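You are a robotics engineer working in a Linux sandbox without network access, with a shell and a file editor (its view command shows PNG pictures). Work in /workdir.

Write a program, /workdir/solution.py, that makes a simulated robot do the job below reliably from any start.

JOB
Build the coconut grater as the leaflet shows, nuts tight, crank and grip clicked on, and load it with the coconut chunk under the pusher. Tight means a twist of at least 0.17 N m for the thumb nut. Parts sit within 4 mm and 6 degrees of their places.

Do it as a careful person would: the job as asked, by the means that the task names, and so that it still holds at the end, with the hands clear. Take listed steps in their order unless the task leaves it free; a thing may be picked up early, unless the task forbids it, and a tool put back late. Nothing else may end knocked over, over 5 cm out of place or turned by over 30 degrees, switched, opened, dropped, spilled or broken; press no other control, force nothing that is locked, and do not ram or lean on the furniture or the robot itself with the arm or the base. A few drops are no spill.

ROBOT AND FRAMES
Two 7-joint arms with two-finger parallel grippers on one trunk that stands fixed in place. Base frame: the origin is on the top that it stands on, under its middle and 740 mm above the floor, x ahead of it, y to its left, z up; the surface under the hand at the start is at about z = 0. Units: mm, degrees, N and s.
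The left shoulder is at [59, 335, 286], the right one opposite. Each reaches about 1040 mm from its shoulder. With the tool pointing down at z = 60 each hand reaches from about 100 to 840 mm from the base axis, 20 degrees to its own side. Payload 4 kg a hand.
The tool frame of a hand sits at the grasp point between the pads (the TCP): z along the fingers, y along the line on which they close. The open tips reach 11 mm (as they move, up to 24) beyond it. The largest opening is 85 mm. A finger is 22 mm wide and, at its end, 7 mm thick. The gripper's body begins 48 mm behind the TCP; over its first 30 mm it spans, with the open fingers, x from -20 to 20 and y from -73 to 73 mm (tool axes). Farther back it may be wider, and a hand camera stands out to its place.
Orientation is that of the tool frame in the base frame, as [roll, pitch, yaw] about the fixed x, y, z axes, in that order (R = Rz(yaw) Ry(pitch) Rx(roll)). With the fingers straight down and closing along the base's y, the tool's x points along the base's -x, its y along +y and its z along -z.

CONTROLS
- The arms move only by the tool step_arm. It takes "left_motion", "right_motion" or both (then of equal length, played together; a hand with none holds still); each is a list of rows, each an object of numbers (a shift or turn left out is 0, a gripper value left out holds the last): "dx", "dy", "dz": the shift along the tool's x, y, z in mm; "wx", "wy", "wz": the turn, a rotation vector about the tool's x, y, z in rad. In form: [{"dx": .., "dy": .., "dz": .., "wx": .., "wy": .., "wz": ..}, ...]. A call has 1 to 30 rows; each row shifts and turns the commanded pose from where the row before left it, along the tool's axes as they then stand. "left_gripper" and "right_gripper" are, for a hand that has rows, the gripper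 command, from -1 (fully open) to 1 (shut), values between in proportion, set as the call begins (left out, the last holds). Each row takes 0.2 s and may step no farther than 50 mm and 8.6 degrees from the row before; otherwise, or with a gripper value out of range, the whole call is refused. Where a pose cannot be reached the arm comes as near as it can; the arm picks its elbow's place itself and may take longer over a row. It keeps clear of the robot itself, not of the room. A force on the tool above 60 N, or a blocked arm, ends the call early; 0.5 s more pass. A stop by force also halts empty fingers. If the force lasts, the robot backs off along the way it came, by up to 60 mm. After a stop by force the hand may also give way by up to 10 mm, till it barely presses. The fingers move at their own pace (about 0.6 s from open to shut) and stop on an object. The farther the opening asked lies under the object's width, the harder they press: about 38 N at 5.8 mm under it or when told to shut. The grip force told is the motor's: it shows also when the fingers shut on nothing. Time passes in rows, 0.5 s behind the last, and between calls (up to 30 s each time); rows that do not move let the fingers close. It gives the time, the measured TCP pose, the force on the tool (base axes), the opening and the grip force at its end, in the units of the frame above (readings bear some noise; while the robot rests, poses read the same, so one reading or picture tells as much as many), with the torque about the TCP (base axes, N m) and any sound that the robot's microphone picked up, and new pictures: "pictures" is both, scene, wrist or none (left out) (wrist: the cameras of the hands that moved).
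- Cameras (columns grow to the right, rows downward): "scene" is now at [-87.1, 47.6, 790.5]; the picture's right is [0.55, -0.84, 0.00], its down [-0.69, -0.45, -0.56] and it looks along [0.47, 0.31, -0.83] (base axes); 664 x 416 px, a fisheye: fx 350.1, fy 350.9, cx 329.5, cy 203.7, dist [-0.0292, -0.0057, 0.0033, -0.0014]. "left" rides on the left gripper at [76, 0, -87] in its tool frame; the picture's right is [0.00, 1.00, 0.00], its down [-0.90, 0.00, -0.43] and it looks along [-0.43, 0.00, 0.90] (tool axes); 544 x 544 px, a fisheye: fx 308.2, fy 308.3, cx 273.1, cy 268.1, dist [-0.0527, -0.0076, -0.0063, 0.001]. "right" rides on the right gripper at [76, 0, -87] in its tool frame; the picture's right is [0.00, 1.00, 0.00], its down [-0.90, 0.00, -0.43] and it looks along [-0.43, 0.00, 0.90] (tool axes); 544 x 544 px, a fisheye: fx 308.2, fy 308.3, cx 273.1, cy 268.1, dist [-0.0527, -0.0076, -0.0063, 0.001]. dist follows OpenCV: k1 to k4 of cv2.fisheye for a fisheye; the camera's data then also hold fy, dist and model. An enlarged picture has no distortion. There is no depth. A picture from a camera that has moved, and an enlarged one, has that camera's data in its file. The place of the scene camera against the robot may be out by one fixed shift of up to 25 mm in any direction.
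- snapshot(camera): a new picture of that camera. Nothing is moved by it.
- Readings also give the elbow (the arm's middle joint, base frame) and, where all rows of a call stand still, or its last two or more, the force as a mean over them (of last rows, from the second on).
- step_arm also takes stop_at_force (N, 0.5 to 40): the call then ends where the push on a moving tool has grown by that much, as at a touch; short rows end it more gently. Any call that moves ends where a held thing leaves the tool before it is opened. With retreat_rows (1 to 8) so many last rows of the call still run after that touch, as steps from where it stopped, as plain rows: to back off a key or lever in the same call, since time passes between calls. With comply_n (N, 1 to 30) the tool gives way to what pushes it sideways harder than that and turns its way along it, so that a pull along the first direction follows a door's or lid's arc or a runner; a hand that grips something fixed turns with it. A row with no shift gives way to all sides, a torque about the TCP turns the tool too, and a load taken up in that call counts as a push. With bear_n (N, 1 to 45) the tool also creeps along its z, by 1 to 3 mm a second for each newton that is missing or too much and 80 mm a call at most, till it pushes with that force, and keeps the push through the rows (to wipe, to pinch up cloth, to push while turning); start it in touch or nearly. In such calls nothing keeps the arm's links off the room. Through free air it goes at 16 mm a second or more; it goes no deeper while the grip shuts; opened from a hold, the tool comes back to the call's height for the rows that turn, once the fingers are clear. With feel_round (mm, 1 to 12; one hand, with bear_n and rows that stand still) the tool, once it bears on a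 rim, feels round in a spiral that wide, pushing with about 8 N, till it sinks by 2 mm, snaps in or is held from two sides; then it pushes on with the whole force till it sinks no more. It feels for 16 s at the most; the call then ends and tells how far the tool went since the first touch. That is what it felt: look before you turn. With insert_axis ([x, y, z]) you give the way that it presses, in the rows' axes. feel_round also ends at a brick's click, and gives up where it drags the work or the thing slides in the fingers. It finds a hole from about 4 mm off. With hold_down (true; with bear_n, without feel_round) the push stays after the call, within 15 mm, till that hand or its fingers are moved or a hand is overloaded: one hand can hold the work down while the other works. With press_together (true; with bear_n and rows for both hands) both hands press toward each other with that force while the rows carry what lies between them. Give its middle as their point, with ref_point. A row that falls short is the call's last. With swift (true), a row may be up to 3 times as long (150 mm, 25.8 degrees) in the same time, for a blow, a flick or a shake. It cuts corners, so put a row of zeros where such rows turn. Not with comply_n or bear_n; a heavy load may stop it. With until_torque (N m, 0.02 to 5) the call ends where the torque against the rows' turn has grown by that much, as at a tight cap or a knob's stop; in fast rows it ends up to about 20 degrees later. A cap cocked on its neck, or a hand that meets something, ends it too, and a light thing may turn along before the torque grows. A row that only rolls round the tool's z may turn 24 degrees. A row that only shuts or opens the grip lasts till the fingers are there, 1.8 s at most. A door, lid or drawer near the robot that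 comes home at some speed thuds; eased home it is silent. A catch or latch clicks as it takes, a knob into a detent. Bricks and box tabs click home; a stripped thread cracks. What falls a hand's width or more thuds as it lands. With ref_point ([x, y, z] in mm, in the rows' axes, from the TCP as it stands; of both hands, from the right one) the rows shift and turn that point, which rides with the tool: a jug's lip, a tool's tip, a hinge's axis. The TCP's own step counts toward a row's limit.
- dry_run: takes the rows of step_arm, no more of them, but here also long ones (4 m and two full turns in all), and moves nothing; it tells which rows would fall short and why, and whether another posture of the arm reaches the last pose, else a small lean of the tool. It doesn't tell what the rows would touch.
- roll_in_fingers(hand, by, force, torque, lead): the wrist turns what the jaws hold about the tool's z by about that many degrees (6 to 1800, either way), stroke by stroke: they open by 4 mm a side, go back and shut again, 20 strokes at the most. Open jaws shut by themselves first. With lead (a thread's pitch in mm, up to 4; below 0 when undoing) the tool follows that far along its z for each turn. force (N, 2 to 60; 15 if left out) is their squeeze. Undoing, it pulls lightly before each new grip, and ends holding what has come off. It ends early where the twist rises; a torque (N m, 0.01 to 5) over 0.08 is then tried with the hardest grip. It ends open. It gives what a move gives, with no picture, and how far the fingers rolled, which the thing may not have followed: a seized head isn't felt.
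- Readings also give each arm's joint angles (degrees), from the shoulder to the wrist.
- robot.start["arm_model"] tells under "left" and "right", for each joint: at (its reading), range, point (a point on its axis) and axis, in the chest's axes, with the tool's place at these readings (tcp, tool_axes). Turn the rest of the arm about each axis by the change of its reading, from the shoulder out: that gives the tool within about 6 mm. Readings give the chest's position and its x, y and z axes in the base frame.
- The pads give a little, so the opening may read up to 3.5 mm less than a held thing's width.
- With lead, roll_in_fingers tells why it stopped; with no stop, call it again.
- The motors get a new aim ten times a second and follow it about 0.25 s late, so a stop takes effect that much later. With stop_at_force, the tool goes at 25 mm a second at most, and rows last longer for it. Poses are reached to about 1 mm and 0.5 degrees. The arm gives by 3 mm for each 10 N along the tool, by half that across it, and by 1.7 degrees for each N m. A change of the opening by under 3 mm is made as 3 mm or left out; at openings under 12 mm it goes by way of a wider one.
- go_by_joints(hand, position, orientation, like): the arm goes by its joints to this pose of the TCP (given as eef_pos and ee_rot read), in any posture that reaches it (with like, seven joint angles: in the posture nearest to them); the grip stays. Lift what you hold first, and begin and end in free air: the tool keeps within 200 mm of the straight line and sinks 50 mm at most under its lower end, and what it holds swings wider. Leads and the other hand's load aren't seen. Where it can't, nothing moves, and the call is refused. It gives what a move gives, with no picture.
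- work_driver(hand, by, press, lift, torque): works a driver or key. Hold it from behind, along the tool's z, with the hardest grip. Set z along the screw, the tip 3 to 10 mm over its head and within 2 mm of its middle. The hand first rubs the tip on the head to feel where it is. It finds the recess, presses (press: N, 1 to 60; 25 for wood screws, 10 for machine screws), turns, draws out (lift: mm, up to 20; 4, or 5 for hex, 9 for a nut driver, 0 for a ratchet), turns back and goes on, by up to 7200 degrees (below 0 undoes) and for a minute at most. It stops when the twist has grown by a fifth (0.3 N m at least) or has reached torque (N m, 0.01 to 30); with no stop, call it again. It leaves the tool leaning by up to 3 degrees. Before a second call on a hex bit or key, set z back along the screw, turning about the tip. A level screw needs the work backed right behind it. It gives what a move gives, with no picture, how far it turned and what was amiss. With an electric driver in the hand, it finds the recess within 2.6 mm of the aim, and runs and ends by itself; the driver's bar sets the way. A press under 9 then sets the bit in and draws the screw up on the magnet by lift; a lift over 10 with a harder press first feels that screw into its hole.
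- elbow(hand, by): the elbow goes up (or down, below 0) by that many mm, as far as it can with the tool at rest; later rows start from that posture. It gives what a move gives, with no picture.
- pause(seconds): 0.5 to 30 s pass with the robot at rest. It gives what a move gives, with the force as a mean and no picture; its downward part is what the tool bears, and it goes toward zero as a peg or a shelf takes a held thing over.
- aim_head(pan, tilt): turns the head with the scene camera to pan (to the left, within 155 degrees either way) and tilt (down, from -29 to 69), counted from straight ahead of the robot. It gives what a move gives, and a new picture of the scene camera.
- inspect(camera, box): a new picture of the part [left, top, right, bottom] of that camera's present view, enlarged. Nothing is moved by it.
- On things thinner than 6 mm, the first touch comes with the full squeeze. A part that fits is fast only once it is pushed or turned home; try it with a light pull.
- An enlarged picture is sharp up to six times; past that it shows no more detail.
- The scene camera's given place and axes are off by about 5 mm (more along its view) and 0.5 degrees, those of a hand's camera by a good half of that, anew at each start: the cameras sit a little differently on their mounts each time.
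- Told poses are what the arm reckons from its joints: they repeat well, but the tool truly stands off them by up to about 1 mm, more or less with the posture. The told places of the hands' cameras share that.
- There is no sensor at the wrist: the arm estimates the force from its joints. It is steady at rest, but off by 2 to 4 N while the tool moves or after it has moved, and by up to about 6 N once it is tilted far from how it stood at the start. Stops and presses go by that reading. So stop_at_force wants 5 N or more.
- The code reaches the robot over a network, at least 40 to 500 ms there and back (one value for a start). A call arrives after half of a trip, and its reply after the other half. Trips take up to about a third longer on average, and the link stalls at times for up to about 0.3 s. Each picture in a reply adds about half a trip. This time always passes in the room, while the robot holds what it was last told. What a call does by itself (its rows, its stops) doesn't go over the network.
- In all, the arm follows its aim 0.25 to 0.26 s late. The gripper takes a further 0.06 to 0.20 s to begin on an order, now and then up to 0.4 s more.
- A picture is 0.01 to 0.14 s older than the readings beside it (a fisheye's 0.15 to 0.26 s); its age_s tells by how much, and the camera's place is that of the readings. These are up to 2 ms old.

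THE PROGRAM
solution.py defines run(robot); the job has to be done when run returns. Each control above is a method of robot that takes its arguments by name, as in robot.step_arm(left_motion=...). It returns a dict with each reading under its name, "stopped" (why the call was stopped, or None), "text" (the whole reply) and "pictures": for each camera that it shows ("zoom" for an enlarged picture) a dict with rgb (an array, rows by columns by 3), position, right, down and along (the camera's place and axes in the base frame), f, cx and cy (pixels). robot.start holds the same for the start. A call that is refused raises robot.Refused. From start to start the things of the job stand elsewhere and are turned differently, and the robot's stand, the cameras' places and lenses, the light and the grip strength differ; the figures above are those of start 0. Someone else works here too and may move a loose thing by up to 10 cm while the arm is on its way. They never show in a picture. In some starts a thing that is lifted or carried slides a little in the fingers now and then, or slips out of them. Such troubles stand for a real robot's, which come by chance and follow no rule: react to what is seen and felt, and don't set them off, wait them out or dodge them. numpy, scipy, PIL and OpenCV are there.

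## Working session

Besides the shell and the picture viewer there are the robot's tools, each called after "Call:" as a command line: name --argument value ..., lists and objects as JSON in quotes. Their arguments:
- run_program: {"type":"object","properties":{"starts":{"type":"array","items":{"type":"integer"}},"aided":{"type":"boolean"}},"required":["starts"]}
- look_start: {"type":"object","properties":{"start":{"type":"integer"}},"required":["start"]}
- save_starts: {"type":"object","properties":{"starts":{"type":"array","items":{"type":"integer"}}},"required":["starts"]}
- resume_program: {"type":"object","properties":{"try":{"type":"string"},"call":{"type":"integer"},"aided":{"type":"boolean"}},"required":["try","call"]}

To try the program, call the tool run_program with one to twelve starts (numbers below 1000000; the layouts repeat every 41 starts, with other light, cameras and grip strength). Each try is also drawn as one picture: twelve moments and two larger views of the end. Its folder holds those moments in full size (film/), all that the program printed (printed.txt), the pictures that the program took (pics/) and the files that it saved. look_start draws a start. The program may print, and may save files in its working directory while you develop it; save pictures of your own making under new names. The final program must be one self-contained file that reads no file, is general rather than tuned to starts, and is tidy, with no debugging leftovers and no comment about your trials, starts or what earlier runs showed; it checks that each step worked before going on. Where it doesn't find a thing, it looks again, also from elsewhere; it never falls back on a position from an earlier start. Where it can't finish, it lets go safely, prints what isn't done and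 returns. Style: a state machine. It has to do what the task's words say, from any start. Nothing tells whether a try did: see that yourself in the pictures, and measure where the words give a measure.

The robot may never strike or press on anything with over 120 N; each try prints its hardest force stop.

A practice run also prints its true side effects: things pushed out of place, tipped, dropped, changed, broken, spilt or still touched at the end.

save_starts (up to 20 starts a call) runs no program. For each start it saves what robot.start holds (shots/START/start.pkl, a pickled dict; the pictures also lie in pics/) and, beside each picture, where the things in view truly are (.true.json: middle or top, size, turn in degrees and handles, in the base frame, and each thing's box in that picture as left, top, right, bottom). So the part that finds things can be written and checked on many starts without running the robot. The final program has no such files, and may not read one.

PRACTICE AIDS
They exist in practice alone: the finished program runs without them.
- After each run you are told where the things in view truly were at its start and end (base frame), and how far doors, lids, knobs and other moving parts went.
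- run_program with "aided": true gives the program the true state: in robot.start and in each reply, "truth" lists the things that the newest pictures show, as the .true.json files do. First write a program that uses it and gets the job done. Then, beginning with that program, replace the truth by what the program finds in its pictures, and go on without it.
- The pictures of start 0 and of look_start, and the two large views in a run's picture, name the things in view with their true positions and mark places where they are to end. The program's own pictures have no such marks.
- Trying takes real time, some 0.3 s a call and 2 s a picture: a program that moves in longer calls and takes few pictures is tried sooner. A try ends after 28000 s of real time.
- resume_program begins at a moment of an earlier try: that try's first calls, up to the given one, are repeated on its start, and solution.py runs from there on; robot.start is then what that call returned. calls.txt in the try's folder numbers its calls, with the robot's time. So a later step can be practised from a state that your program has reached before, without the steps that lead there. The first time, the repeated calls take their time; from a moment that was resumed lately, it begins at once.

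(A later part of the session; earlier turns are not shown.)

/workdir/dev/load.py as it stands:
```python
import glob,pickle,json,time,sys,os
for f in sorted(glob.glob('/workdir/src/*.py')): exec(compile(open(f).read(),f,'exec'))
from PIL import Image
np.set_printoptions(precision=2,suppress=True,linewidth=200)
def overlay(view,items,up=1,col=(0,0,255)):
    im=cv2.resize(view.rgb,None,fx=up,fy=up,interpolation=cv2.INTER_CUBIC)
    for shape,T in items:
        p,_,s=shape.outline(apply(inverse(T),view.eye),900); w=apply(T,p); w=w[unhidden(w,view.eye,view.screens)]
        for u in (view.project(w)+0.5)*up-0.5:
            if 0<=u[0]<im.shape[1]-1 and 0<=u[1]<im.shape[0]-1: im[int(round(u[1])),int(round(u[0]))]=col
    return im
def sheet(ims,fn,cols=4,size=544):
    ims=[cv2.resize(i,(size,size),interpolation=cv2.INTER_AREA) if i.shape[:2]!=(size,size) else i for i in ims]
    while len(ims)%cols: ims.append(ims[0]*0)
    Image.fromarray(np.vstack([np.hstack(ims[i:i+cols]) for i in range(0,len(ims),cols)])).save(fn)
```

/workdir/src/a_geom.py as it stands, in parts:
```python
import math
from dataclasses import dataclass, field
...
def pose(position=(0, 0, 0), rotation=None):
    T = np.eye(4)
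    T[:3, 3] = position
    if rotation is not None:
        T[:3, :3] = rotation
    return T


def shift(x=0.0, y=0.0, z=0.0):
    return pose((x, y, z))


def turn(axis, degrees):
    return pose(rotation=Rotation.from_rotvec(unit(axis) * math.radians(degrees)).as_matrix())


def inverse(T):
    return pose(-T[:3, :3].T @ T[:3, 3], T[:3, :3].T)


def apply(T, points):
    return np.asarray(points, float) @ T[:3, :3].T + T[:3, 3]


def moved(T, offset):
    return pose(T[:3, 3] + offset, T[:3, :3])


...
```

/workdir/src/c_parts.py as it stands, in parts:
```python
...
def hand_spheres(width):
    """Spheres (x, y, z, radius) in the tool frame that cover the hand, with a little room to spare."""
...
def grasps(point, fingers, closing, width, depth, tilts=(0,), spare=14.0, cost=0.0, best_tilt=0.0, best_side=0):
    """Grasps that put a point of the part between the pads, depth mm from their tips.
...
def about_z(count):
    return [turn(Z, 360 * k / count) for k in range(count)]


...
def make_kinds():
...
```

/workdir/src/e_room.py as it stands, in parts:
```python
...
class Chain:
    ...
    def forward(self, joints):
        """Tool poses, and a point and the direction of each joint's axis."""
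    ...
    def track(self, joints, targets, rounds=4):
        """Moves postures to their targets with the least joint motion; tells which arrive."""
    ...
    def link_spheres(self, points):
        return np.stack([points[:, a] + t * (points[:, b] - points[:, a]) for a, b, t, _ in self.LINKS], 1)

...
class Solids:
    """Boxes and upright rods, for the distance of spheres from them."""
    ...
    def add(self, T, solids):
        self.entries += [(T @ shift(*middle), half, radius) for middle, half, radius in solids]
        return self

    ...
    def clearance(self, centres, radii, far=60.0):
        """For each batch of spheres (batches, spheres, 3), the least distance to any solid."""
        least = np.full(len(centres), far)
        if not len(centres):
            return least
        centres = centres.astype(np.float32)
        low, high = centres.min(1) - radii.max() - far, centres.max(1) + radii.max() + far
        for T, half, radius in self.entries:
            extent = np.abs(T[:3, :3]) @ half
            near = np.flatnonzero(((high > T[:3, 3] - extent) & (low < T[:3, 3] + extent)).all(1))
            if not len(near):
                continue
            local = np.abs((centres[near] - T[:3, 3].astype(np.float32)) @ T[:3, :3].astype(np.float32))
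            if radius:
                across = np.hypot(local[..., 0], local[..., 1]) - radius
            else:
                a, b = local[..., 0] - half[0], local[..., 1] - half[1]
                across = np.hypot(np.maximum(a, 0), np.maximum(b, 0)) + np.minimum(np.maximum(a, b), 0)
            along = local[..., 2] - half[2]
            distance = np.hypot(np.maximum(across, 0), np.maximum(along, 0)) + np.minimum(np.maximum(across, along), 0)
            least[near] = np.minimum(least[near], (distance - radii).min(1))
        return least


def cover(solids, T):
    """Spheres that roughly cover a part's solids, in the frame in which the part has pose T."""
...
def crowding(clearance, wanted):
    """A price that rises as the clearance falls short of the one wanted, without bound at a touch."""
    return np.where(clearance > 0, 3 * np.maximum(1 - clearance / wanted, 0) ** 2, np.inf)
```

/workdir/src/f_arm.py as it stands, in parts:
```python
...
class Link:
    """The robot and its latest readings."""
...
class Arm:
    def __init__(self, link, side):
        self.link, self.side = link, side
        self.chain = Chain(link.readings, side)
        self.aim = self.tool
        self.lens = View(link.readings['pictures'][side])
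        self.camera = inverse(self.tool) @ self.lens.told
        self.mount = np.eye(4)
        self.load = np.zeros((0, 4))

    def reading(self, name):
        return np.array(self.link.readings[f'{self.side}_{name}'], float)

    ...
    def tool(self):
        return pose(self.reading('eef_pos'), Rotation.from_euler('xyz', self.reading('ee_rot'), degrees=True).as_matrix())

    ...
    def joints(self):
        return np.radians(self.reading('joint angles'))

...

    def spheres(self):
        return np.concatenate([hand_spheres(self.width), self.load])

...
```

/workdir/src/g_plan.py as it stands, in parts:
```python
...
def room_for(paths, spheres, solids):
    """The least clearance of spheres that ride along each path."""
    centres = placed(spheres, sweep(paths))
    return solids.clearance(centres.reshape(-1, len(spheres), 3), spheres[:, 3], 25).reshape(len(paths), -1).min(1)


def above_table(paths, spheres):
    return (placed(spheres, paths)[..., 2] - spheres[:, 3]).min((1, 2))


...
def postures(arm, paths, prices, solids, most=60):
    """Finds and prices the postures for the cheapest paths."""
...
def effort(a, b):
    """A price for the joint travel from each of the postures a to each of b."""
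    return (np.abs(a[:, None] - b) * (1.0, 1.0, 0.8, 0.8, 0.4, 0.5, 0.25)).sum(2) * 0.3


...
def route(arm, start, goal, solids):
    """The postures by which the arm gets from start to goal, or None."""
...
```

```bash
cd /workdir; cat > src/h_scene.py <<'E'
# ----------------------------------------------------------------------------
# What is known about the table: the furniture, the parts and their places.
# ----------------------------------------------------------------------------

@dataclass(eq=False)
class Part:
    """A part, with its seat on its host and the way (in the host's frame) and length of its travel there."""
    kind: Kind
    host: 'Part' = None
    seat: np.ndarray = None
    travel: float = 0.0
    way: np.ndarray = field(default_factory=lambda: -Z)
    fastening: str = 'rests'
    pose: np.ndarray = None
    fitted: bool = False

    @property
    def target(self):
        return self.host.pose @ self.seat

    @property
    def inward(self):
        return self.host.pose[:3, :3] @ self.way


def leaflet():
    """The parts in the order of the leaflet's steps."""
    kinds = make_kinds()
    base = Part(kinds['base'], fitted=True)
    bowl = Part(kinds['bowl'], base, shift(-33, 0, 14), 5)
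    post = Part(kinds['post'], base, shift(40, 0, 14), 30)
    pin = Part(kinds['pin'], base, shift(40, -21.5, 30) @ turn(X, 90), 51, Y)
    cradle = Part(kinds['cradle'], post, shift(0, 0, 85), 16)
    drum = Part(kinds['drum'], cradle, shift(-34, 0, 48.8) @ turn(Y, 90), 25)
    hood = Part(kinds['hood'], cradle, shift(0, 0, 49.5), 25)
    nuts = [Part(kinds['nut'], cradle, shift(0, y, 57.5), 12.5, fastening='screws') for y in (-56, 56)]
    crank = Part(kinds['crank'], drum, shift(0, 0, 78.5), 14, fastening='clicks')
    grip = Part(kinds['grip'], crank, shift(70, 0, 8.5), 23, fastening='clicks')
    chunk = Part(kinds['chunk'], hood, shift(0, 0, 24.5), 54, fastening='drops')
    pusher = Part(kinds['pusher'], hood, shift(0, 0, 48.2), 30)
    return [base, bowl, post, pin, cradle, drum, hood, *nuts, crank, grip, chunk, pusher]


class Scene:
    def __init__(self):
        self.parts = leaflet()
        self.furniture = Solids()
        self.clutter = Solids()

    def furnish(self, left, right, front):
        """Sets up the walls beside the table's edges, the leaflets and the robot's own stand."""
        self.furniture = Solids().add(np.eye(4), [
            box((-900, left, -100), (1100, left + 200, 1600)), box((-900, right - 200, -100), (1100, right, 1600)),
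            box((front + 190, -900, -100), (1200, 900, 1600)),
            rod(52, 0, 25), rod(30, 0, 800), box((-20, -30, 0), (70, 30, 110)),
            rod(52, 0, 340, 60, 330), rod(52, 0, 340, 60, -330)])
        self.furniture.add(shift(front) @ turn(Y, 26.6), [box((0, -900, -20), (120, 900, 300))])

    def solids(self, chosen):
        solids = Solids()
        for part in self.parts:
            if part.pose is not None and chosen(part):
                solids.add(part.pose, part.kind.solids)
        return solids

    def around(self, but=None):
        """All that stands round the grater."""
        return self.furniture + self.clutter + self.solids(lambda p: not p.fitted and p is not but)

    def built(self, but=None):
        return self.solids(lambda p: p.fitted and p is not but)

    def screened(self, view, *shown):
        """The view, knowing that parts near the ones shown may hide them."""
        middle = apply(shown[0].pose, shown[0].kind.shape.middle)
        near = [p for p in self.parts if p.pose is not None and p not in shown
                and np.linalg.norm(p.pose[:3, 3] - middle) < 260]
        twin = copy.copy(view)
        twin.screens = np.concatenate([view.screens] + [apply(p.pose, p.kind.shape.triangles) for p in near])
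        return twin


def arm_solids(arm):
    chain = arm.chain
    tools, points, _ = chain.forward(arm.joints[None])
    balls = [*zip(chain.link_spheres(points)[0], chain.radii),
             *zip(apply(tools[0], [(0, 0, -30), (0, 0, -130), (70, 0, -130)]), (70, 60, 50))]
    return Solids().add(np.eye(4), [rod(r, z - r, z + r, x, y) for (x, y, z), r in balls])


E
sed -i 's/^import math/import copy\nimport math/' src/a_geom.py
cat > dev/t7.py <<'E'
exec(open('/workdir/dev/load.py').read())
sc=Scene(); sc.parts[0].pose=np.eye(4)
for p in sc.parts[1:]:
    p.pose=p.target
for p in sc.parts[1:]:
    b=sc.built()
    print(p.kind.label)
    for g in p.kind.grasps:
        out=[]
        for sym in p.kind.symmetries:
            T=p.target@sym@g.tool
            path=np.array([[T,T@shift(z=-100)]])
            out.append(min(room_for(path,hand_spheres(g.opening),b)[0],above_table(path,hand_spheres(g.opening))[0]))
        print('  ',g.tool[:3,2],g.tool[:3,0],round(g.cost,1),np.round(out,0))
    p.fitted=True
nut=sc.parts[7]
for p in sc.parts[7:]: p.fitted=False
b=sc.built()
for depth in (4,6,8):
  for w in (24,32):
    g=grasps((0,0,23.8),-Z,X,24,depth)[0]
    print(depth,w,[round(room_for(np.array([[nut.target@turn(Z,a)@g.tool]*2]),hand_spheres(w),b)[0],1) for a in range(0,91,10)])
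E
python3 dev/t7.py
```

```text
catch bowl
   [-0.17  0.   -0.98] [0. 1. 0.] 0.0 [-5 -1 23 23 23 23 23 23 23 23 23 -1]
   [-0.17  0.   -0.98] [ 0. -1.  0.] 0.0 [-5 -1 23 23 23 23 23 23 23 23 23 -1]
   [-0.17  0.26 -0.95] [0.04 0.97 0.25] 0.6 [-5 -1 23 23 23 23 23 23 23 23 23 -2]
   [-0.17  0.26 -0.95] [-0.04 -0.97 -0.25] 0.6 [-5 -1 23 23 23 23 23 23 23 23 23 -2]
   [-0.17 -0.26 -0.95] [-0.04  0.97 -0.25] 0.6 [-5 -2 23 23 23 23 23 23 23 23 23 -1]
   [-0.17 -0.26 -0.95] [ 0.04 -0.97  0.25] 0.6 [-5 -2 23 23 23 23 23 23 23 23 23 -1]
post
   [ 0.  0. -1.] [-0.  1.  0.] 0.0 [24 24]
   [ 0.  0. -1.] [ 0. -1.  0.] 0.0 [24 24]
   [ 0.    0.26 -0.97] [-0.    0.97  0.26] 0.6 [24 24]
   [ 0.    0.26 -0.97] [ 0.   -0.97 -0.26] 0.6 [24 24]
   [ 0.   -0.26 -0.97] [ 0.    0.97 -0.26] 0.6 [24 24]
   [ 0.   -0.26 -0.97] [-0.   -0.97  0.26] 0.6 [24 24]
   [ 0.    0.5  -0.87] [0.   0.87 0.5 ] 1.8 [24 24]
   [ 0.    0.5  -0.87] [ 0.   -0.87 -0.5 ] 1.8 [24 24]
   [ 0.   -0.5  -0.87] [ 0.    0.87 -0.5 ] 1.8 [24 24]
   [ 0.   -0.5  -0.87] [ 0.   -0.87  0.5 ] 1.8 [24 24]
   [ 0.    0.71 -0.71] [-0.    0.71  0.71] 3.4 [24 24]
   [ 0.    0.71 -0.71] [ 0.   -0.71 -0.71] 3.4 [24 24]
   [ 0.   -0.71 -0.71] [ 0.    0.71 -0.71] 3.4 [24 24]
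   [ 0.   -0.71 -0.71] [-0.   -0.71  0.71] 3.4 [24 24]
   [ 0.  0. -1.] [-1.  0.  0.] 0.0 [25 25]
   [ 0.  0. -1.] [ 1. -0.  0.] 0.0 [25 25]
   [-0.26  0.   -0.97] [-0.97  0.    0.26] 0.6 [25 25]
   [-0.26  0.   -0.97] [ 0.97  0.   -0.26] 0.6 [25 25]
   [ 0.26  0.   -0.97] [-0.97  0.   -0.26] 0.6 [25 25]
   [ 0.26  0.   -0.97] [ 0.97 -0.    0.26] 0.6 [25 25]
   [-0.5   0.   -0.87] [-0.87  0.    0.5 ] 1.8 [25 25]
   [-0.5   0.   -0.87] [ 0.87 -0.   -0.5 ] 1.8 [25 25]
   [ 0.5   0.   -0.87] [-0.87  0.   -0.5 ] 1.8 [25 25]
   [ 0.5   0.   -0.87] [0.87 0.   0.5 ] 1.8 [25 25]
   [-0.71  0.   -0.71] [-0.71  0.    0.71] 3.4 [25 25]
   [-0.71  0.   -0.71] [ 0.71  0.   -0.71] 3.4 [25 25]
   [ 0.71  0.   -0.71] [-0.71  0.   -0.71] 3.4 [25 25]
   [ 0.71  0.   -0.71] [ 0.71 -0.    0.71] 3.4 [25 25]
lock pin
   [ 0. -1.  0.] [ 0.  0. -1.] 2.5 [   2.  -40. -288.  -40.]
   [ 0. -1.  0.] [-0.  0.  1.] 1.0 [   2.  -40. -288.  -40.]
   [ 0.   -0.97 -0.26] [ 0.    0.26 -0.97] 1.6 [   2.  -40. -282.  -40.]
   [ 0.   -0.97 -0.26] [ 0.   -0.26  0.97] 0.1 [   2.  -40. -280.  -40.]
   [ 0.   -0.87 -0.5 ] [ 0.    0.5  -0.87] 1.9 [   3.  -40. -271.  -40.]
   [ 0.   -0.87 -0.5 ] [ 0.   -0.5   0.87] 0.4 [   3.  -40. -254.  -40.]
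   [ 0.   -0.71 -0.71] [ 0.    0.71 -0.71] 2.9 [   6.  -40. -241.  -40.]
   [ 0.   -0.71 -0.71] [-0.   -0.71  0.71] 1.4 [   6.  -40. -211.  -40.]
drum cradle
   [ 0.  0. -1.] [-0.  1.  0.] 0.0 [25]
   [ 0.  0. -1.] [ 0. -1.  0.] 0.0 [25]
   [ 0.    0.26 -0.97] [-0.    0.97  0.26] 0.6 [25]
   [ 0.    0.26 -0.97] [ 0.   -0.97 -0.26] 0.6 [25]
   [ 0.   -0.26 -0.97] [ 0.    0.97 -0.26] 0.6 [25]
   [ 0.   -0.26 -0.97] [-0.   -0.97  0.26] 0.6 [25]
   [ 0.    0.47 -0.88] [0.   0.88 0.47] 1.7 [25]
   [ 0.    0.47 -0.88] [ 0.   -0.88 -0.47] 1.7 [25]
   [ 0.   -0.47 -0.88] [ 0.    0.88 -0.47] 1.7 [25]
   [ 0.   -0.47 -0.88] [ 0.   -0.88  0.47] 1.7 [25]
grater drum
   [-0.71  0.   -0.71] [-0.71  0.    0.71] 0 [-88. -81. -62. -32.   7.   8.   8.   8.   8.   8.   8.   8.   8.   8.   8.   8.   8.   8.   8.   8.   7. -32. -62. -81.]
   [-0.71  0.   -0.71] [ 0.71  0.   -0.71] 0 [-117. -115.  -97.  -65.  -19.    8.    8.    8.    8.    8.    8.    8.    8.    8.    8.    8.    8.    8.    8.    8.  -19.  -65.  -97. -115.]
   [-0.57  0.   -0.82] [-0.82  0.    0.57] 0.6 [-51. -45. -30.  -6.   8.   8.   8.   8.   8.   8.   8.   8.   8.   8.   8.   8.   8.   8.   8.   8.   8.  -6. -30. -45.]
   [-0.57  0.   -0.82] [ 0.82 -0.   -0.57] 0.6 [-87. -86. -71. -43.  -4.   8.   8.   8.   8.   8.   8.   8.   8.   8.   8.   8.   8.   8.   8.   8.  -4. -43. -71. -86.]
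   [-0.82  0.   -0.57] [-0.57  0.    0.82] 0.3 [-119. -112.  -90.  -55.   -9.    8.    8.    8.    8.    8.    8.    8.    8.    8.    8.    8.    8.    8.    8.    8.   -9.  -55.  -90. -112.]
   [-0.82  0.   -0.57] [ 0.57 -0.   -0.82] 0.3 [-141. -138. -118.  -81.  -31.    8.    8.    8.    8.    8.    8.    8.    8.    8.    8.    8.    8.    8.    8.    8.  -31.  -81. -118. -138.]
   [-0.91  0.   -0.42] [-0.42  0.    0.91] 1.0 [-144. -136. -111.  -72.  -21.    8.    8.    8.    8.    8.    8.    8.    8.    8.    8.    8.    8.    8.    8.    8.  -21.  -72. -111. -136.]
   [-0.91  0.   -0.42] [ 0.42 -0.   -0.91] 1.0 [-156. -153. -131.  -92.  -39.    8.    8.    8.    8.    8.    8.    8.    8.    8.    8.    8.    8.    8.    8.    8.  -39.  -92. -131. -153.]
   [-0.42  0.   -0.91] [-0.91  0.    0.42] 2.0 [-9. -5.  6.  8.  8.  8.  8.  8.  8.  8.  8.  8.  8.  8.  8.  8.  8.  8.  8.  8.  8.  8.  6. -5.]
   [-0.42  0.   -0.91] [ 0.91  0.   -0.42] 2.0 [-50. -50. -39. -17.   8.   8.   8.   8.   8.   8.   8.   8.   8.   8.   8.   8.   8.   8.   8.   8.   8. -17. -39. -50.]
   [-0.97  0.   -0.26] [-0.26  0.    0.97] 2.5 [-162. -153. -126.  -84.  -30.    8.    8.    8.    8.    8.    8.    8.    8.    8.    8.    8.    8.    8.    8.    8.  -30.  -84. -126. -153.]
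   [-0.97  0.   -0.26] [ 0.26 -0.   -0.97] 2.5 [-163. -160. -137.  -97.  -42.    8.    8.    8.    8.    8.    8.    8.    8.    8.    8.    8.    8.    8.    8.    8.  -42.  -97. -137. -160.]
feed hood
   [ 0.  0. -1.] [-0.  1.  0.] 0.0 [25]
   [ 0.  0. -1.] [ 0. -1.  0.] 0.0 [25]
   [ 0.    0.26 -0.97] [-0.    0.97  0.26] 0.6 [25]
   [ 0.    0.26 -0.97] [ 0.   -0.97 -0.26] 0.6 [25]
   [ 0.   -0.26 -0.97] [ 0.    0.97 -0.26] 0.6 [25]
   [ 0.   -0.26 -0.97] [-0.   -0.97  0.26] 0.6 [25]
   [ 0.    0.5  -0.87] [0.   0.87 0.5 ] 1.8 [25]
   [ 0.    0.5  -0.87] [ 0.   -0.87 -0.5 ] 1.8 [25]
   [ 0.   -0.5  -0.87] [ 0.    0.87 -0.5 ] 1.8 [25]
   [ 0.   -0.5  -0.87] [ 0.   -0.87  0.5 ] 1.8 [25]
   [ 0.  0. -1.] [-1.  0.  0.] 0.0 [25]
   [ 0.  0. -1.] [ 1. -0.  0.] 0.0 [25]
   [-0.26  0.   -0.97] [-0.97  0.    0.26] 0.6 [25]
   [-0.26  0.   -0.97] [ 0.97  0.   -0.26] 0.6 [25]
   [ 0.26  0.   -0.97] [-0.97  0.   -0.26] 0.6 [25]
   [ 0.26  0.   -0.97] [ 0.97 -0.    0.26] 0.6 [25]
   [-0.5   0.   -0.87] [-0.87  0.    0.5 ] 1.8 [25]
   [-0.5   0.   -0.87] [ 0.87 -0.   -0.5 ] 1.8 [25]
   [ 0.5   0.   -0.87] [-0.87  0.   -0.5 ] 1.8 [25]
   [ 0.5   0.   -0.87] [0.87 0.   0.5 ] 1.8 [25]
thumb nut
   [ 0.  0. -1.] [-0.  1.  0.] 0.0 [ 13   3 -13 -15 -13   3  13   3 -13 -15 -13   3]
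thumb nut
   [ 0.  0. -1.] [-0.  1.  0.] 0.0 [ 13   3 -13 -15 -13   3  13   3 -13 -15 -13   3]
crank
   [ 0. -1.  0.] [ 0.  0. -1.] 2.1 [13]
   [ 0. -1.  0.] [-0.  0.  1.] 0.6 [13]
   [ 0.   -0.97 -0.26] [ 0.    0.26 -0.97] 1.5 [12]
   [ 0.   -0.97 -0.26] [ 0.   -0.26  0.97] 0.0 [12]
   [ 0.   -0.87 -0.5 ] [ 0.    0.5  -0.87] 2.1 [12]
   [ 0.   -0.87 -0.5 ] [ 0.   -0.5   0.87] 0.6 [12]
   [0. 1. 0.] [ 0.  0. -1.] 2.1 [13]
   [0. 1. 0.] [-0. -0.  1.] 0.6 [13]
   [ 0.    0.97 -0.26] [ 0.   -0.26 -0.97] 1.5 [12]
   [ 0.    0.97 -0.26] [0.   0.26 0.97] 0.0 [12]
   [ 0.    0.87 -0.5 ] [ 0.   -0.5  -0.87] 2.1 [12]
   [ 0.    0.87 -0.5 ] [0.   0.5  0.87] 0.6 [12]
crank grip
   [ 0.   -0.97 -0.26] [ 0.    0.26 -0.97] 2.1 [   3.    3.    4.    0.   -5.   -9.  -32.   -9.   -5.    0.    4.    3.    3.  -46. -112. -167. -207. -229. -232. -229. -207. -167. -112.  -46.]
   [ 0.   -0.97 -0.26] [ 0.   -0.26  0.97] 0.6 [   3.    3.    4.    0.    2.    5.    5.    5.    2.    0.    4.    3.    3.  -40. -100. -154. -196. -222. -231. -222. -196. -154. -100.  -40.]
   [ 0.   -0.87 -0.5 ] [ 0.    0.5  -0.87] 1.5 [   4.    4.    4.    5.    8.   10.    6.   10.    8.    5.    4.    4.    4.  -44. -107. -159. -197. -219. -222. -219. -197. -159. -107.  -44.]
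   [ 0.   -0.87 -0.5 ] [ 0.   -0.5   0.87] 0.0 [   4.    4.    4.    5.    8.   10.   11.   10.    8.    5.    4.    4.    4.  -35.  -87. -136. -173. -197. -205. -197. -173. -136.  -87.  -35.]
   [ 0.   -0.71 -0.71] [ 0.    0.71 -0.71] 2.1 [   6.    6.    6.    6.    8.   11.   12.   11.    8.    6.    6.    6.    6.  -36.  -92. -138. -171. -190. -192. -190. -171. -138.  -92.  -36.]
   [ 0.   -0.71 -0.71] [-0.   -0.71  0.71] 0.6 [   6.    6.    6.    6.    8.   11.   12.   11.    8.    6.    6.    6.    6.  -28.  -65. -106. -136. -156. -162. -156. -136. -106.  -65.  -28.]
coconut chunk
   [ 0.  0. -1.] [-0.  1.  0.] 0.0 [-2 -2 -2 -2]
   [ 0.    0.26 -0.97] [-0.    0.97  0.26] 0.6 [-2 -2 -2 -2]
   [ 0.   -0.26 -0.97] [ 0.    0.97 -0.26] 0.6 [-2 -2 -2 -2]
pusher
   [ 0.  0. -1.] [-0.  1.  0.] 0.0 [6 6 6 6]
   [ 0.    0.26 -0.97] [-0.    0.97  0.26] 0.6 [6 6 6 6]
   [ 0.   -0.26 -0.97] [ 0.    0.97 -0.26] 0.6 [6 6 6 6]
   [ 0.    0.5  -0.87] [0.   0.87 0.5 ] 1.8 [5 5 5 5]
   [ 0.   -0.5  -0.87] [ 0.    0.87 -0.5 ] 1.8 [5 5 5 5]
4 24 [np.int64(13), np.int64(13), np.int64(9), np.int64(3), np.int64(-1), np.int64(-4), np.int64(-7), np.int64(-8), np.int64(-9), np.int64(-8)]
4 32 [np.int64(16), np.int64(15), np.int64(9), np.int64(3), np.int64(-3), np.int64(-7), np.int64(-10), np.int64(-12), np.int64(-12), np.int64(-12)]
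6 24 [np.int64(11), np.int64(11), np.int64(9), np.int64(3), np.int64(-1), np.int64(-4), np.int64(-7), np.int64(-8), np.int64(-9), np.int64(-8)]
6 32 [np.int64(15), np.int64(14), np.int64(9), np.int64(3), np.int64(-3), np.int64(-7), np.int64(-10), np.int64(-12), np.int64(-12), np.int64(-12)]
8 24 [np.int64(10), np.int64(10), np.int64(9), np.int64(3), np.int64(-1), np.int64(-4), np.int64(-7), np.int64(-8), np.int64(-9), np.int64(-8)]
8 32 [np.int64(14), np.int64(13), np.int64(9), np.int64(3), np.int64(-3), np.int64(-7), np.int64(-10), np.int64(-12), np.int64(-12), np.int64(-12)]
```

```bash
cd /workdir; sed -i 's/least = np.full(len(centres), far)/least = np.full(len(centres), float(far))/' src/e_room.py
cat > src/i_choice.py <<'E'
# ----------------------------------------------------------------------------
# Choosing a grasp that suits both the fetching of a part and its fitting.
# ----------------------------------------------------------------------------

LOOK = shift(0, 0, -105)
HOVER = shift(-20, 0, -65)
LEAD_IN = 9.0
DROP = 35.5


@dataclass
class Plan:
    """A hand, its grasp, the tool's pose in the part's frame, and the posture to begin from."""
    arm: Arm
    grasp: Grasp
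    tool: np.ndarray
    joints: np.ndarray
    price: float


def lifted(tool):
    return moved(tool, max(70, 210 - tool[2, 3]) * Z)


def fetch_path(tool):
    return np.array([tool @ LOOK, tool, lifted(tool)])


def fit_path(part, tool):
    """The tool's poses for the fitting: hovering, about to enter, letting go, drawn back."""
    home = part.target @ tool
    before = moved(home, -part.inward * (part.travel + LEAD_IN))
    if part.fastening == 'drops':
        home = moved(home, -part.inward * DROP)
    return np.array([before @ HOVER, before, home, home @ LOOK])


def path_prices(paths, grasp, load, carrying, around, built):
    """Prices paths by the room that they leave the hand, and its load between the keys carrying."""
    hand = hand_spheres(grasp.opening)
    prices = np.where(np.minimum(above_table(paths, hand), above_table(paths, hand_spheres(grasp.width))) > 0.3, 0.0, np.inf)
    for spheres, keys, solids, wanted in ((hand, slice(None), around, 20), (hand, slice(None), built, 5),
                                          (load, carrying, around, 10)):
        live = np.flatnonzero(np.isfinite(prices))
        if len(live):
            prices[live] += 2 * crowding(room_for(paths[live, keys], spheres, solids), wanted)
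    return prices


def fetch_choices(scene, part, grasp):
    tools = np.array([turned @ grasp.tool for turned in part.kind.symmetries])
    paths = np.array([fetch_path(part.pose @ tool) for tool in tools])
    load = cover(part.kind.solids, inverse(grasp.tool))
    return tools, paths, path_prices(paths, grasp, load, slice(1, 3), scene.around(part), scene.built())


def fit_choices(scene, part, grasp, held):
    turns = part.kind.symmetries if part.fastening != 'screws' else about_z(2)
    tools = np.array([turned @ inverse(held) for turned in turns])
    paths = np.array([fit_path(part, tool) for tool in tools])
    load = cover(part.kind.solids, held)
    return tools, paths, path_prices(paths, grasp, load, slice(0, 3), scene.around(part), scene.built())


def gathered(choices, grasps):
    """The choices for several grasps as one: tools, paths, prices, and the grasp of each."""
    tools, paths, prices = (np.concatenate(column) for column in zip(*choices))
    which = np.repeat(np.arange(len(choices)), [len(choice[0]) for choice in choices])
    return tools, paths, prices + np.array([grasp.cost / 2 for grasp in grasps])[which], which


def fetch_plans(scene, part, arms):
    """Ways to fetch a part from which it can also be fitted, the best first."""
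    grasps = part.kind.grasps
    tools, paths, prices, which = gathered([fetch_choices(scene, part, g) for g in grasps], grasps)
    _, fit_paths, fit_prices, fit_which = gathered([fit_choices(scene, part, g, inverse(g.tool)) for g in grasps], grasps)
    prices[~np.isin(which, fit_which[np.isfinite(fit_prices)])] = np.inf
    fit_prices[~np.isin(fit_which, which[np.isfinite(prices)])] = np.inf
    plans = []
    for arm, other in (arms, arms[::-1]):
        solids = scene.around(part) + scene.built() + arm_solids(other, other.rest)
        fetch, fitting = postures(arm, paths, prices, solids), postures(arm, fit_paths, fit_prices, solids)
        if not len(fetch.path) or not len(fitting.path):
            continue
        onward = np.where(which[fetch.path, None] == fit_which[fitting.path], effort(fetch.last, fitting.first) + fitting.price, np.inf)
        totals = fetch.price + onward.min(1) + effort(arm.joints[None], fetch.first)[0] + (0.0 if other.resting else 0.7)
        plans += [Plan(arm, grasps[which[fetch.path[k]]], tools[fetch.path[k]], fetch.first[k], totals[k])
                  for k in np.argsort(totals)[:6] if np.isfinite(totals[k])]
    return sorted(plans, key=lambda plan: plan.price)


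def fit_plans(scene, part, arm, grasp, held, solids):
    """Ways to fit the part that the arm holds, the best first."""
    tools, paths, prices = fit_choices(scene, part, grasp, held)
    fitting = postures(arm, paths, prices, solids)
    totals = fitting.price + effort(arm.joints[None], fitting.first)[0]
    return [Plan(arm, grasp, tools[fitting.path[k]], fitting.first[k], totals[k]) for k in np.argsort(totals)[:8]]


E
python3 - <<'E'
s=open('/workdir/src/h_scene.py').read()
s=s.replace('''def arm_solids(arm):
    chain = arm.chain
    tools, points, _ = chain.forward(arm.joints[None])''','''def arm_solids(arm, joints):
    chain = arm.chain
    tools, points, _ = chain.forward(joints[None])''')
open('/workdir/src/h_scene.py','w').write(s)
s=open('/workdir/src/f_arm.py').read()
s=s.replace('''        self.load = np.zeros((0, 4))

''','''        self.load = np.zeros((0, 4))
        self.rest = np.radians([0, -25, 0, 115, 0, 90, 0]) * self.chain.signs

''')
s=s.replace('''    def spheres(self):''','''    @property
    def resting(self):
        return np.abs(self.joints - self.rest).max() < 0.2

    def spheres(self):''')
open('/workdir/src/f_arm.py','w').write(s)
s=open('/workdir/src/g_plan.py').read()
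s=s.replace("most=60","most=120")
open('/workdir/src/g_plan.py','w').write(s)
E
cat > dev/fake.py <<'E'
# offline helpers: a scene from start 0's fitted poses, arms without a robot
class FakeRobot:
    class Refused(Exception): pass
    def __init__(s,start): s.start=start
def start0_poses(sc):
    P=sc.parts; k=lambda i:P[i].kind
    up=lambda x,y,a=0:shift(x,y,0)@turn(Z,a)
    poses=[up(435,200.1,-91.1),up(436.9,444.1),up(529.1,353,112.4),up(160.3,171)@k(3).rests[0]@turn(Y,180),up(294.7,297.4,20.1),up(387.5,-48.5),up(261.2,448,122.9),
      up(367.3,56.3),up(304,-87),up(257,7.3,54.3)@k(9).rests[0],up(208.9,-0.2,-66)@k(10).rests[0],up(530.7,202.7,-72),up(465.2,1,170.9)]
    for p,T in zip(P,poses): p.pose=T
def dev_room(sc,nx,ny):
    sc.furnish(ny+722,ny-322,nx+215)
    sc.clutter=Solids().add(shift(nx,ny),[box((-42,-172,0),(82,-48,162)),rod(14,0,22),rod(17,0,53,70,0),box((-172,-87,0),(-68,17,23)),rod(17,0,55,-110,-180),box((-45,-255,0),(55,-215,40))])
E
cat > dev/t8.py <<'E'
exec(open('/workdir/dev/load.py').read()); exec(open('/workdir/dev/fake.py').read())
link=Link(FakeRobot(pickle.load(open('shots/0/start.pkl','rb')))); arms=[Arm(link,'left'),Arm(link,'right')]
sc=Scene(); start0_poses(sc); dev_room(sc,380,-170)
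def setj(a,q): link.readings[a.side+'_joint angles']=np.degrees(q)
for a in arms:
    o=arms[a is arms[0]]
    t=time.time(); r=route(a,a.joints,a.rest,sc.around()+sc.built()+arm_solids(o,o.joints)); print('park',a.chain.forward(a.rest[None])[0][0][:3,3],r and len(r),time.time()-t); setj(a,a.rest)
for p in sc.parts[1:]:
    t=time.time(); plans=fetch_plans(sc,p,arms); t1=time.time()-t
    if not plans: print(p.kind.label,'NO PLAN'); p.pose=p.target; p.fitted=True; continue
    pl=plans[0]; a=pl.arm; o=arms[a is arms[0]]; setj(o,o.rest)
    G=p.pose@pl.tool
    t=time.time(); r=route(a,a.joints,pl.joints,sc.around()+sc.built()+arm_solids(o,o.joints))
    print(f'{p.kind.label:14s}',a.side,'%.1f'%pl.price,'t %.1f %.1f'%(t1,time.time()-t),'z',G[:3,2],'x',G[:3,0],np.degrees(pl.joints).round(),r and len(r))
    q=a.chain.track(a.chain.track(pl.joints[None],G[None])[0],lifted(G)[None])[0][0]; setj(a,q)
    a.load=cover(p.kind.solids,inverse(pl.tool)); sol=sc.around(p)+sc.built()+arm_solids(o,o.joints)
    fp=fit_plans(sc,p,a,pl.grasp,inverse(pl.tool),sol)[0]; t=time.time(); r=route(a,q,fp.joints,sol); G=p.target@fp.tool
    print(' '*14,'  fit %.1f'%fp.price,'t %.1f'%(time.time()-t),'    z',G[:3,2],'x',G[:3,0],np.degrees(fp.joints).round(),r and len(r))
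    a.load=np.zeros((0,4)); setj(a,a.chain.track(fp.joints[None],(G@LOOK)[None])[0][0])
    p.pose=p.target; p.fitted=True
E
python3 dev/t8.py
```

```text
park [196.58 328.63 357.45] 1 0.0034818649291992188
park [ 196.52 -328.78  357.38] 1 0.003040790557861328
catch bowl     left 0.8 t 0.3 0.0 z [ 0.    0.17 -0.98] x [ 1. -0.  0.] [ -0.  21.   0. 113.  14.  46.  -9.] 1
                 fit 0.4 t 0.0     z [-0.09 -0.15 -0.98] x [-0.86  0.52  0.  ] [   2.   30.    0.  101.  -11.   55. -144.] 1
post           left 0.4 t 0.3 0.0 z [ 0.  0. -1.] x [-0.38  0.92  0.  ] [  -3.   28.    0.   92.   -0.   60. -109.] 1
                 fit 0.3 t 0.0     z [ 0.  0. -1.] x [0.02 1.   0.  ] [  27.   21.    0.  100.   -0.   59. -116.] 1
lock pin       right 6.9 t 0.1 0.0 z [ 0. -0. -1.] x [ 0.  1. -0.] [79. 39. -0. 85.  0. 56. 11.] 1
                 fit 1.9 t 0.2     z [-0.  0. -1.] x [-1.    0.02  0.  ] [ 59.  46.  -0.  74.   0.  60. 120.] 3
drum cradle    left 3.5 t 0.1 0.0 z [-0.09  0.24 -0.97] x [ 0.33 -0.91 -0.26] [  9.  17. -20. 128.  21.  49.  26.] 1
                 fit 0.6 t 0.0     z [ 0.26 -0.   -0.97] x [-0.97  0.02 -0.26] [ 12.  12. -20. 112.  17.  45. 139.] 1
grater drum    left 1.9 t 0.6 0.0 z [-0.5  -0.5  -0.71] x [-0.5  -0.5   0.71] [ 17.  48.   0.  78. -39.  82. 134.] 2
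                 fit 1.0 t 0.0     z [ 0.2   0.7  -0.68] x [ 0.17 -0.71 -0.68] [58. 42.  0. 75. 33. 98. 21.] 2
feed hood      left 3.9 t 0.1 0.0 z [-0.27  0.42 -0.87] x [ 0.47 -0.73 -0.5 ] [ 11.  19.   0. 125.  24.  61.  30.] 1
                 fit 0.6 t 0.0     z [-0.01 -0.5  -0.87] x [ 0.02  0.87 -0.5 ] [ -1.  11.   0.  99. -31.  74. -78.] 1
thumb nut      left 1.1 t 0.1 0.0 z [ 0.  0. -1.] x [ 1. -0.  0.] [ 42.  26.   0. 108.  -0.  47. -42.] 2Traceback (most recent call last):
  File "/workdir/dev/t8.py", line 17, in <module>
    fp=fit_plans(sc,p,a,pl.grasp,inverse(pl.tool),sol)[0]; t=time.time(); r=route(a,q,fp.joints,sol); G=p.target@fp.tool
       ~~~~~~~~~~~~~~~~~~~~~~~~~~~~~~~~~~~~~~~~~~~~~~~^^^
IndexError: list index out of range
```

```bash
cd /workdir; python3 - <<'E'
s=open('/workdir/src/i_choice.py').read()
s=s.replace('''    """A hand, its grasp, the tool's pose in the part's frame, and the posture to begin from."""
    arm: Arm
    grasp: Grasp
    tool: np.ndarray''','''    """A hand, its grasp, which of the part's like sides it is used on, and the posture to begin from."""
    arm: Arm
    grasp: Grasp
    turned: np.ndarray''')
s=s.replace('''    tools = np.array([turned @ grasp.tool for turned in part.kind.symmetries])
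    paths = np.array([fetch_path(part.pose @ tool) for tool in tools])
    load = cover(part.kind.solids, inverse(grasp.tool))
    return tools, paths,''','''    turns = np.array(part.kind.symmetries)
    paths = np.array([fetch_path(part.pose @ turned @ grasp.tool) for turned in turns])
    load = cover(part.kind.solids, inverse(grasp.tool))
    return turns, paths,''')
s=s.replace('''    turns = part.kind.symmetries if part.fastening != 'screws' else about_z(2)
    tools = np.array([turned @ inverse(held) for turned in turns])
    paths = np.array([fit_path(part, tool) for tool in tools])
    load = cover(part.kind.solids, held)
    return tools, paths,''','''    turns = np.array(part.turns or part.kind.symmetries)
    paths = np.array([fit_path(part, turned @ inverse(held)) for turned in turns])
    load = cover(part.kind.solids, held)
    return turns, paths,''')
s=s.replace('''as one: tools, paths, prices, and the grasp of each."""
    tools, paths, prices =''','''as one: turns, paths, prices, and the grasp of each."""
    turns, paths, prices =''').replace("    return tools, paths, prices +","    return turns, paths, prices +")
s=s.replace("    tools, paths, prices, which = gathered","    turns, paths, prices, which = gathered").replace("tools[fetch.path[k]]","turns[fetch.path[k]]")
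s=s.replace("    tools, paths, prices = fit_choices","    turns, paths, prices = fit_choices").replace("tools[fitting.path[k]]","turns[fitting.path[k]]")
open('/workdir/src/i_choice.py','w').write(s)
s=open('/workdir/src/h_scene.py').read()
s=s.replace("""    fastening: str = 'rests'
""","""    fastening: str = 'rests'
    turns: list = None
""")
s=s.replace("12.5, fastening='screws')","12.5, fastening='screws', turns=about_z(2))")
s=s.replace("14, fastening='clicks')","14, fastening='clicks', turns=about_z(4)[1::2])")
open('/workdir/src/h_scene.py','w').write(s)
s=open('/workdir/dev/t8.py').read()
s=s.replace("G=p.pose@pl.tool","G=p.pose@pl.turned@pl.grasp.tool").replace("inverse(pl.tool)","inverse(pl.grasp.tool)").replace("G=p.target@fp.tool","G=p.target@fp.turned@pl.grasp.tool")
open('/workdir/dev/t8.py','w').write(s)
E
cat >> dev/t8.py <<'E'
start0_poses(sc)
for p in sc.parts[1:]: p.fitted=False
for i in (3,9,10):
    p=sc.parts[i]
    for g in p.kind.grasps:
        T=p.pose@g.tool; path=np.array([fetch_path(T)])
        if T[2,2]<0: print(p.kind.label,T[:3,2],T[:3,0],above_table(path,hand_spheres(g.width)),room_for(path,hand_spheres(g.opening),sc.around(p)),fetch_choices(sc,p,g)[2].min())
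E
python3 dev/t8.py
```

```text
park [196.58 328.63 357.45] 1 0.0033416748046875
park [ 196.52 -328.78  357.38] 1 0.002883434295654297
catch bowl     left 0.8 t 0.3 0.0 z [ 0.    0.17 -0.98] x [ 1. -0.  0.] [ -0.  21.   0. 113.  14.  46.  -9.] 1
                 fit 0.4 t 0.0     z [-0.09 -0.15 -0.98] x [-0.86  0.52  0.  ] [   2.   30.    0.  101.  -11.   55. -144.] 1
post           left 0.4 t 0.3 0.0 z [ 0.  0. -1.] x [-0.38  0.92  0.  ] [  -3.   28.    0.   92.   -0.   60. -109.] 1
                 fit 0.3 t 0.0     z [ 0.  0. -1.] x [0.02 1.   0.  ] [  27.   21.    0.  100.   -0.   59. -116.] 1
lock pin       right 6.9 t 0.1 0.0 z [ 0. -0. -1.] x [ 0.  1. -0.] [79. 39. -0. 85.  0. 56. 11.] 1
                 fit 1.9 t 0.2     z [-0.  0. -1.] x [-1.    0.02  0.  ] [ 59.  46.  -0.  74.   0.  60. 120.] 3
drum cradle    left 3.5 t 0.1 0.0 z [-0.09  0.24 -0.97] x [ 0.33 -0.91 -0.26] [  9.  17. -20. 128.  21.  49.  26.] 1
                 fit 0.6 t 0.0     z [ 0.26 -0.   -0.97] x [-0.97  0.02 -0.26] [ 12.  12. -20. 112.  17.  45. 139.] 1
grater drum    left 1.9 t 0.6 0.0 z [-0.5  -0.5  -0.71] x [-0.5  -0.5   0.71] [ 17.  48.   0.  78. -39.  82. 134.] 2
                 fit 1.0 t 0.0     z [ 0.2   0.7  -0.68] x [ 0.17 -0.71 -0.68] [58. 42.  0. 75. 33. 98. 21.] 2
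feed hood      left 3.9 t 0.1 0.0 z [-0.27  0.42 -0.87] x [ 0.47 -0.73 -0.5 ] [ 11.  19.   0. 125.  24.  61.  30.] 1
                 fit 0.6 t 0.0     z [-0.01 -0.5  -0.87] x [ 0.02  0.87 -0.5 ] [ -1.  11.   0.  99. -31.  74. -78.] 1
thumb nut      left 1.1 t 0.1 0.0 z [ 0.  0. -1.] x [ 1. -0.  0.] [ 42.  26.   0. 108.  -0.  47. -42.] 2
                 fit 0.2 t 0.0     z [ 0.  0. -1.] x [ 1.   -0.02  0.  ] [ 30.   7.   0. 105.  -0.  68. -28.] 1
thumb nut      left 0.9 t 0.1 0.0 z [ 0.  0. -1.] x [ 0.87 -0.5   0.  ] [ 60.  33.  -0.  93.   0.  53. -30.] 1
                 fit 0.3 t 0.0     z [ 0.  0. -1.] x [ 1.   -0.02  0.  ] [ 23.  20.   0.  87.  -0.  72. -21.] 2
crank          left 0.9 t 0.1 0.0 z [-0.24  0.11 -0.96] x [ 0.78 -0.57 -0.26] [ 50.  37.   0.  92.  -7.  65. -10.] 2
                 fit 0.4 t 0.0     z [ 0.    0.26 -0.97] x [-0.02 -0.97 -0.26] [42. 30.  0. 82. 11. 78. 45.] 1
crank grip     left 6.0 t 0.2 0.0 z [ 0.2   0.09 -0.98] x [-0.89 -0.4  -0.22] [ 68.  26. -20. 114.  28.  49.  50.] 1
                 fit 0.6 t 0.0     z [ 0.25  0.25 -0.93] x [ 0.05 -0.97 -0.25] [ 52.  29.   0. 102.  26.  55.  21.] 1
coconut chunk NO PLAN
pusher         left 0.7 t 0.1 0.0 z [ 0.  0. -1.] x [-0.16 -0.99  0.  ] [39. 36. -0. 83. -0. 60. 60.] 1
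                 fit 0.3 t 0.0     z [ 0.  0. -1.] x [-0.02 -1.    0.  ] [22. 12.  0. 83. -0. 84. 70.] 1
lock pin [ 0. -0. -1.] [-0. -1.  0.] [2.2] [25.] 0.0
lock pin [ 0. -0. -1.] [ 0.  1. -0.] [2.2] [25.] 0.0
lock pin [-0.   -0.26 -0.97] [-0.   -0.97  0.26] [1.95] [25.] 0.0
lock pin [-0.   -0.26 -0.97] [ 0.    0.97 -0.26] [1.95] [-2.94] inf
lock pin [-0.   -0.5  -0.87] [-0.   -0.87  0.5 ] [1.63] [-6.16] inf
lock pin [-0.   -0.5  -0.87] [ 0.    0.87 -0.5 ] [1.63] [-6.16] inf
lock pin [-0.   -0.71 -0.71] [-0.   -0.71  0.71] [1.05] [-21.69] inf
lock pin [-0.   -0.71 -0.71] [ 0.    0.71 -0.71] [1.05] [-21.69] inf
crank [-0.03 -0.04 -1.  ] [-0.81  0.58 -0.  ] [1.42] [25.] 0.0
crank [-0.03 -0.04 -1.  ] [ 0.81 -0.58  0.  ] [1.42] [24.47] 0.0
crank [-0.24  0.11 -0.96] [-0.78  0.57  0.26] [1.27] [25.] 0.0
crank [-0.24  0.11 -0.96] [ 0.78 -0.57 -0.26] [1.27] [-1.53] inf
crank [-0.43  0.26 -0.86] [-0.69  0.53  0.5 ] [1.25] [4.11] 3.7856112673963507
crank [-0.43  0.26 -0.86] [ 0.69 -0.53 -0.5 ] [1.25] [-3.58] inf
crank grip [ 0.2   0.09 -0.98] [0.89 0.4  0.22] [2.83] [25.] 0.0
crank grip [ 0.2   0.09 -0.98] [-0.89 -0.4  -0.22] [2.83] [6.66] 2.6687674559276577
crank grip [ 0.42  0.19 -0.89] [0.81 0.36 0.46] [2.63] [13.56] 0.62133704525411
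crank grip [ 0.42  0.19 -0.89] [-0.81 -0.36 -0.46] [2.63] [1.55] 5.103292426147878
crank grip [ 0.62  0.28 -0.73] [0.67 0.3  0.68] [2.26] [-4.01] inf
crank grip [ 0.62  0.28 -0.73] [-0.67 -0.3  -0.68] [2.26] [-5.68] inf
```

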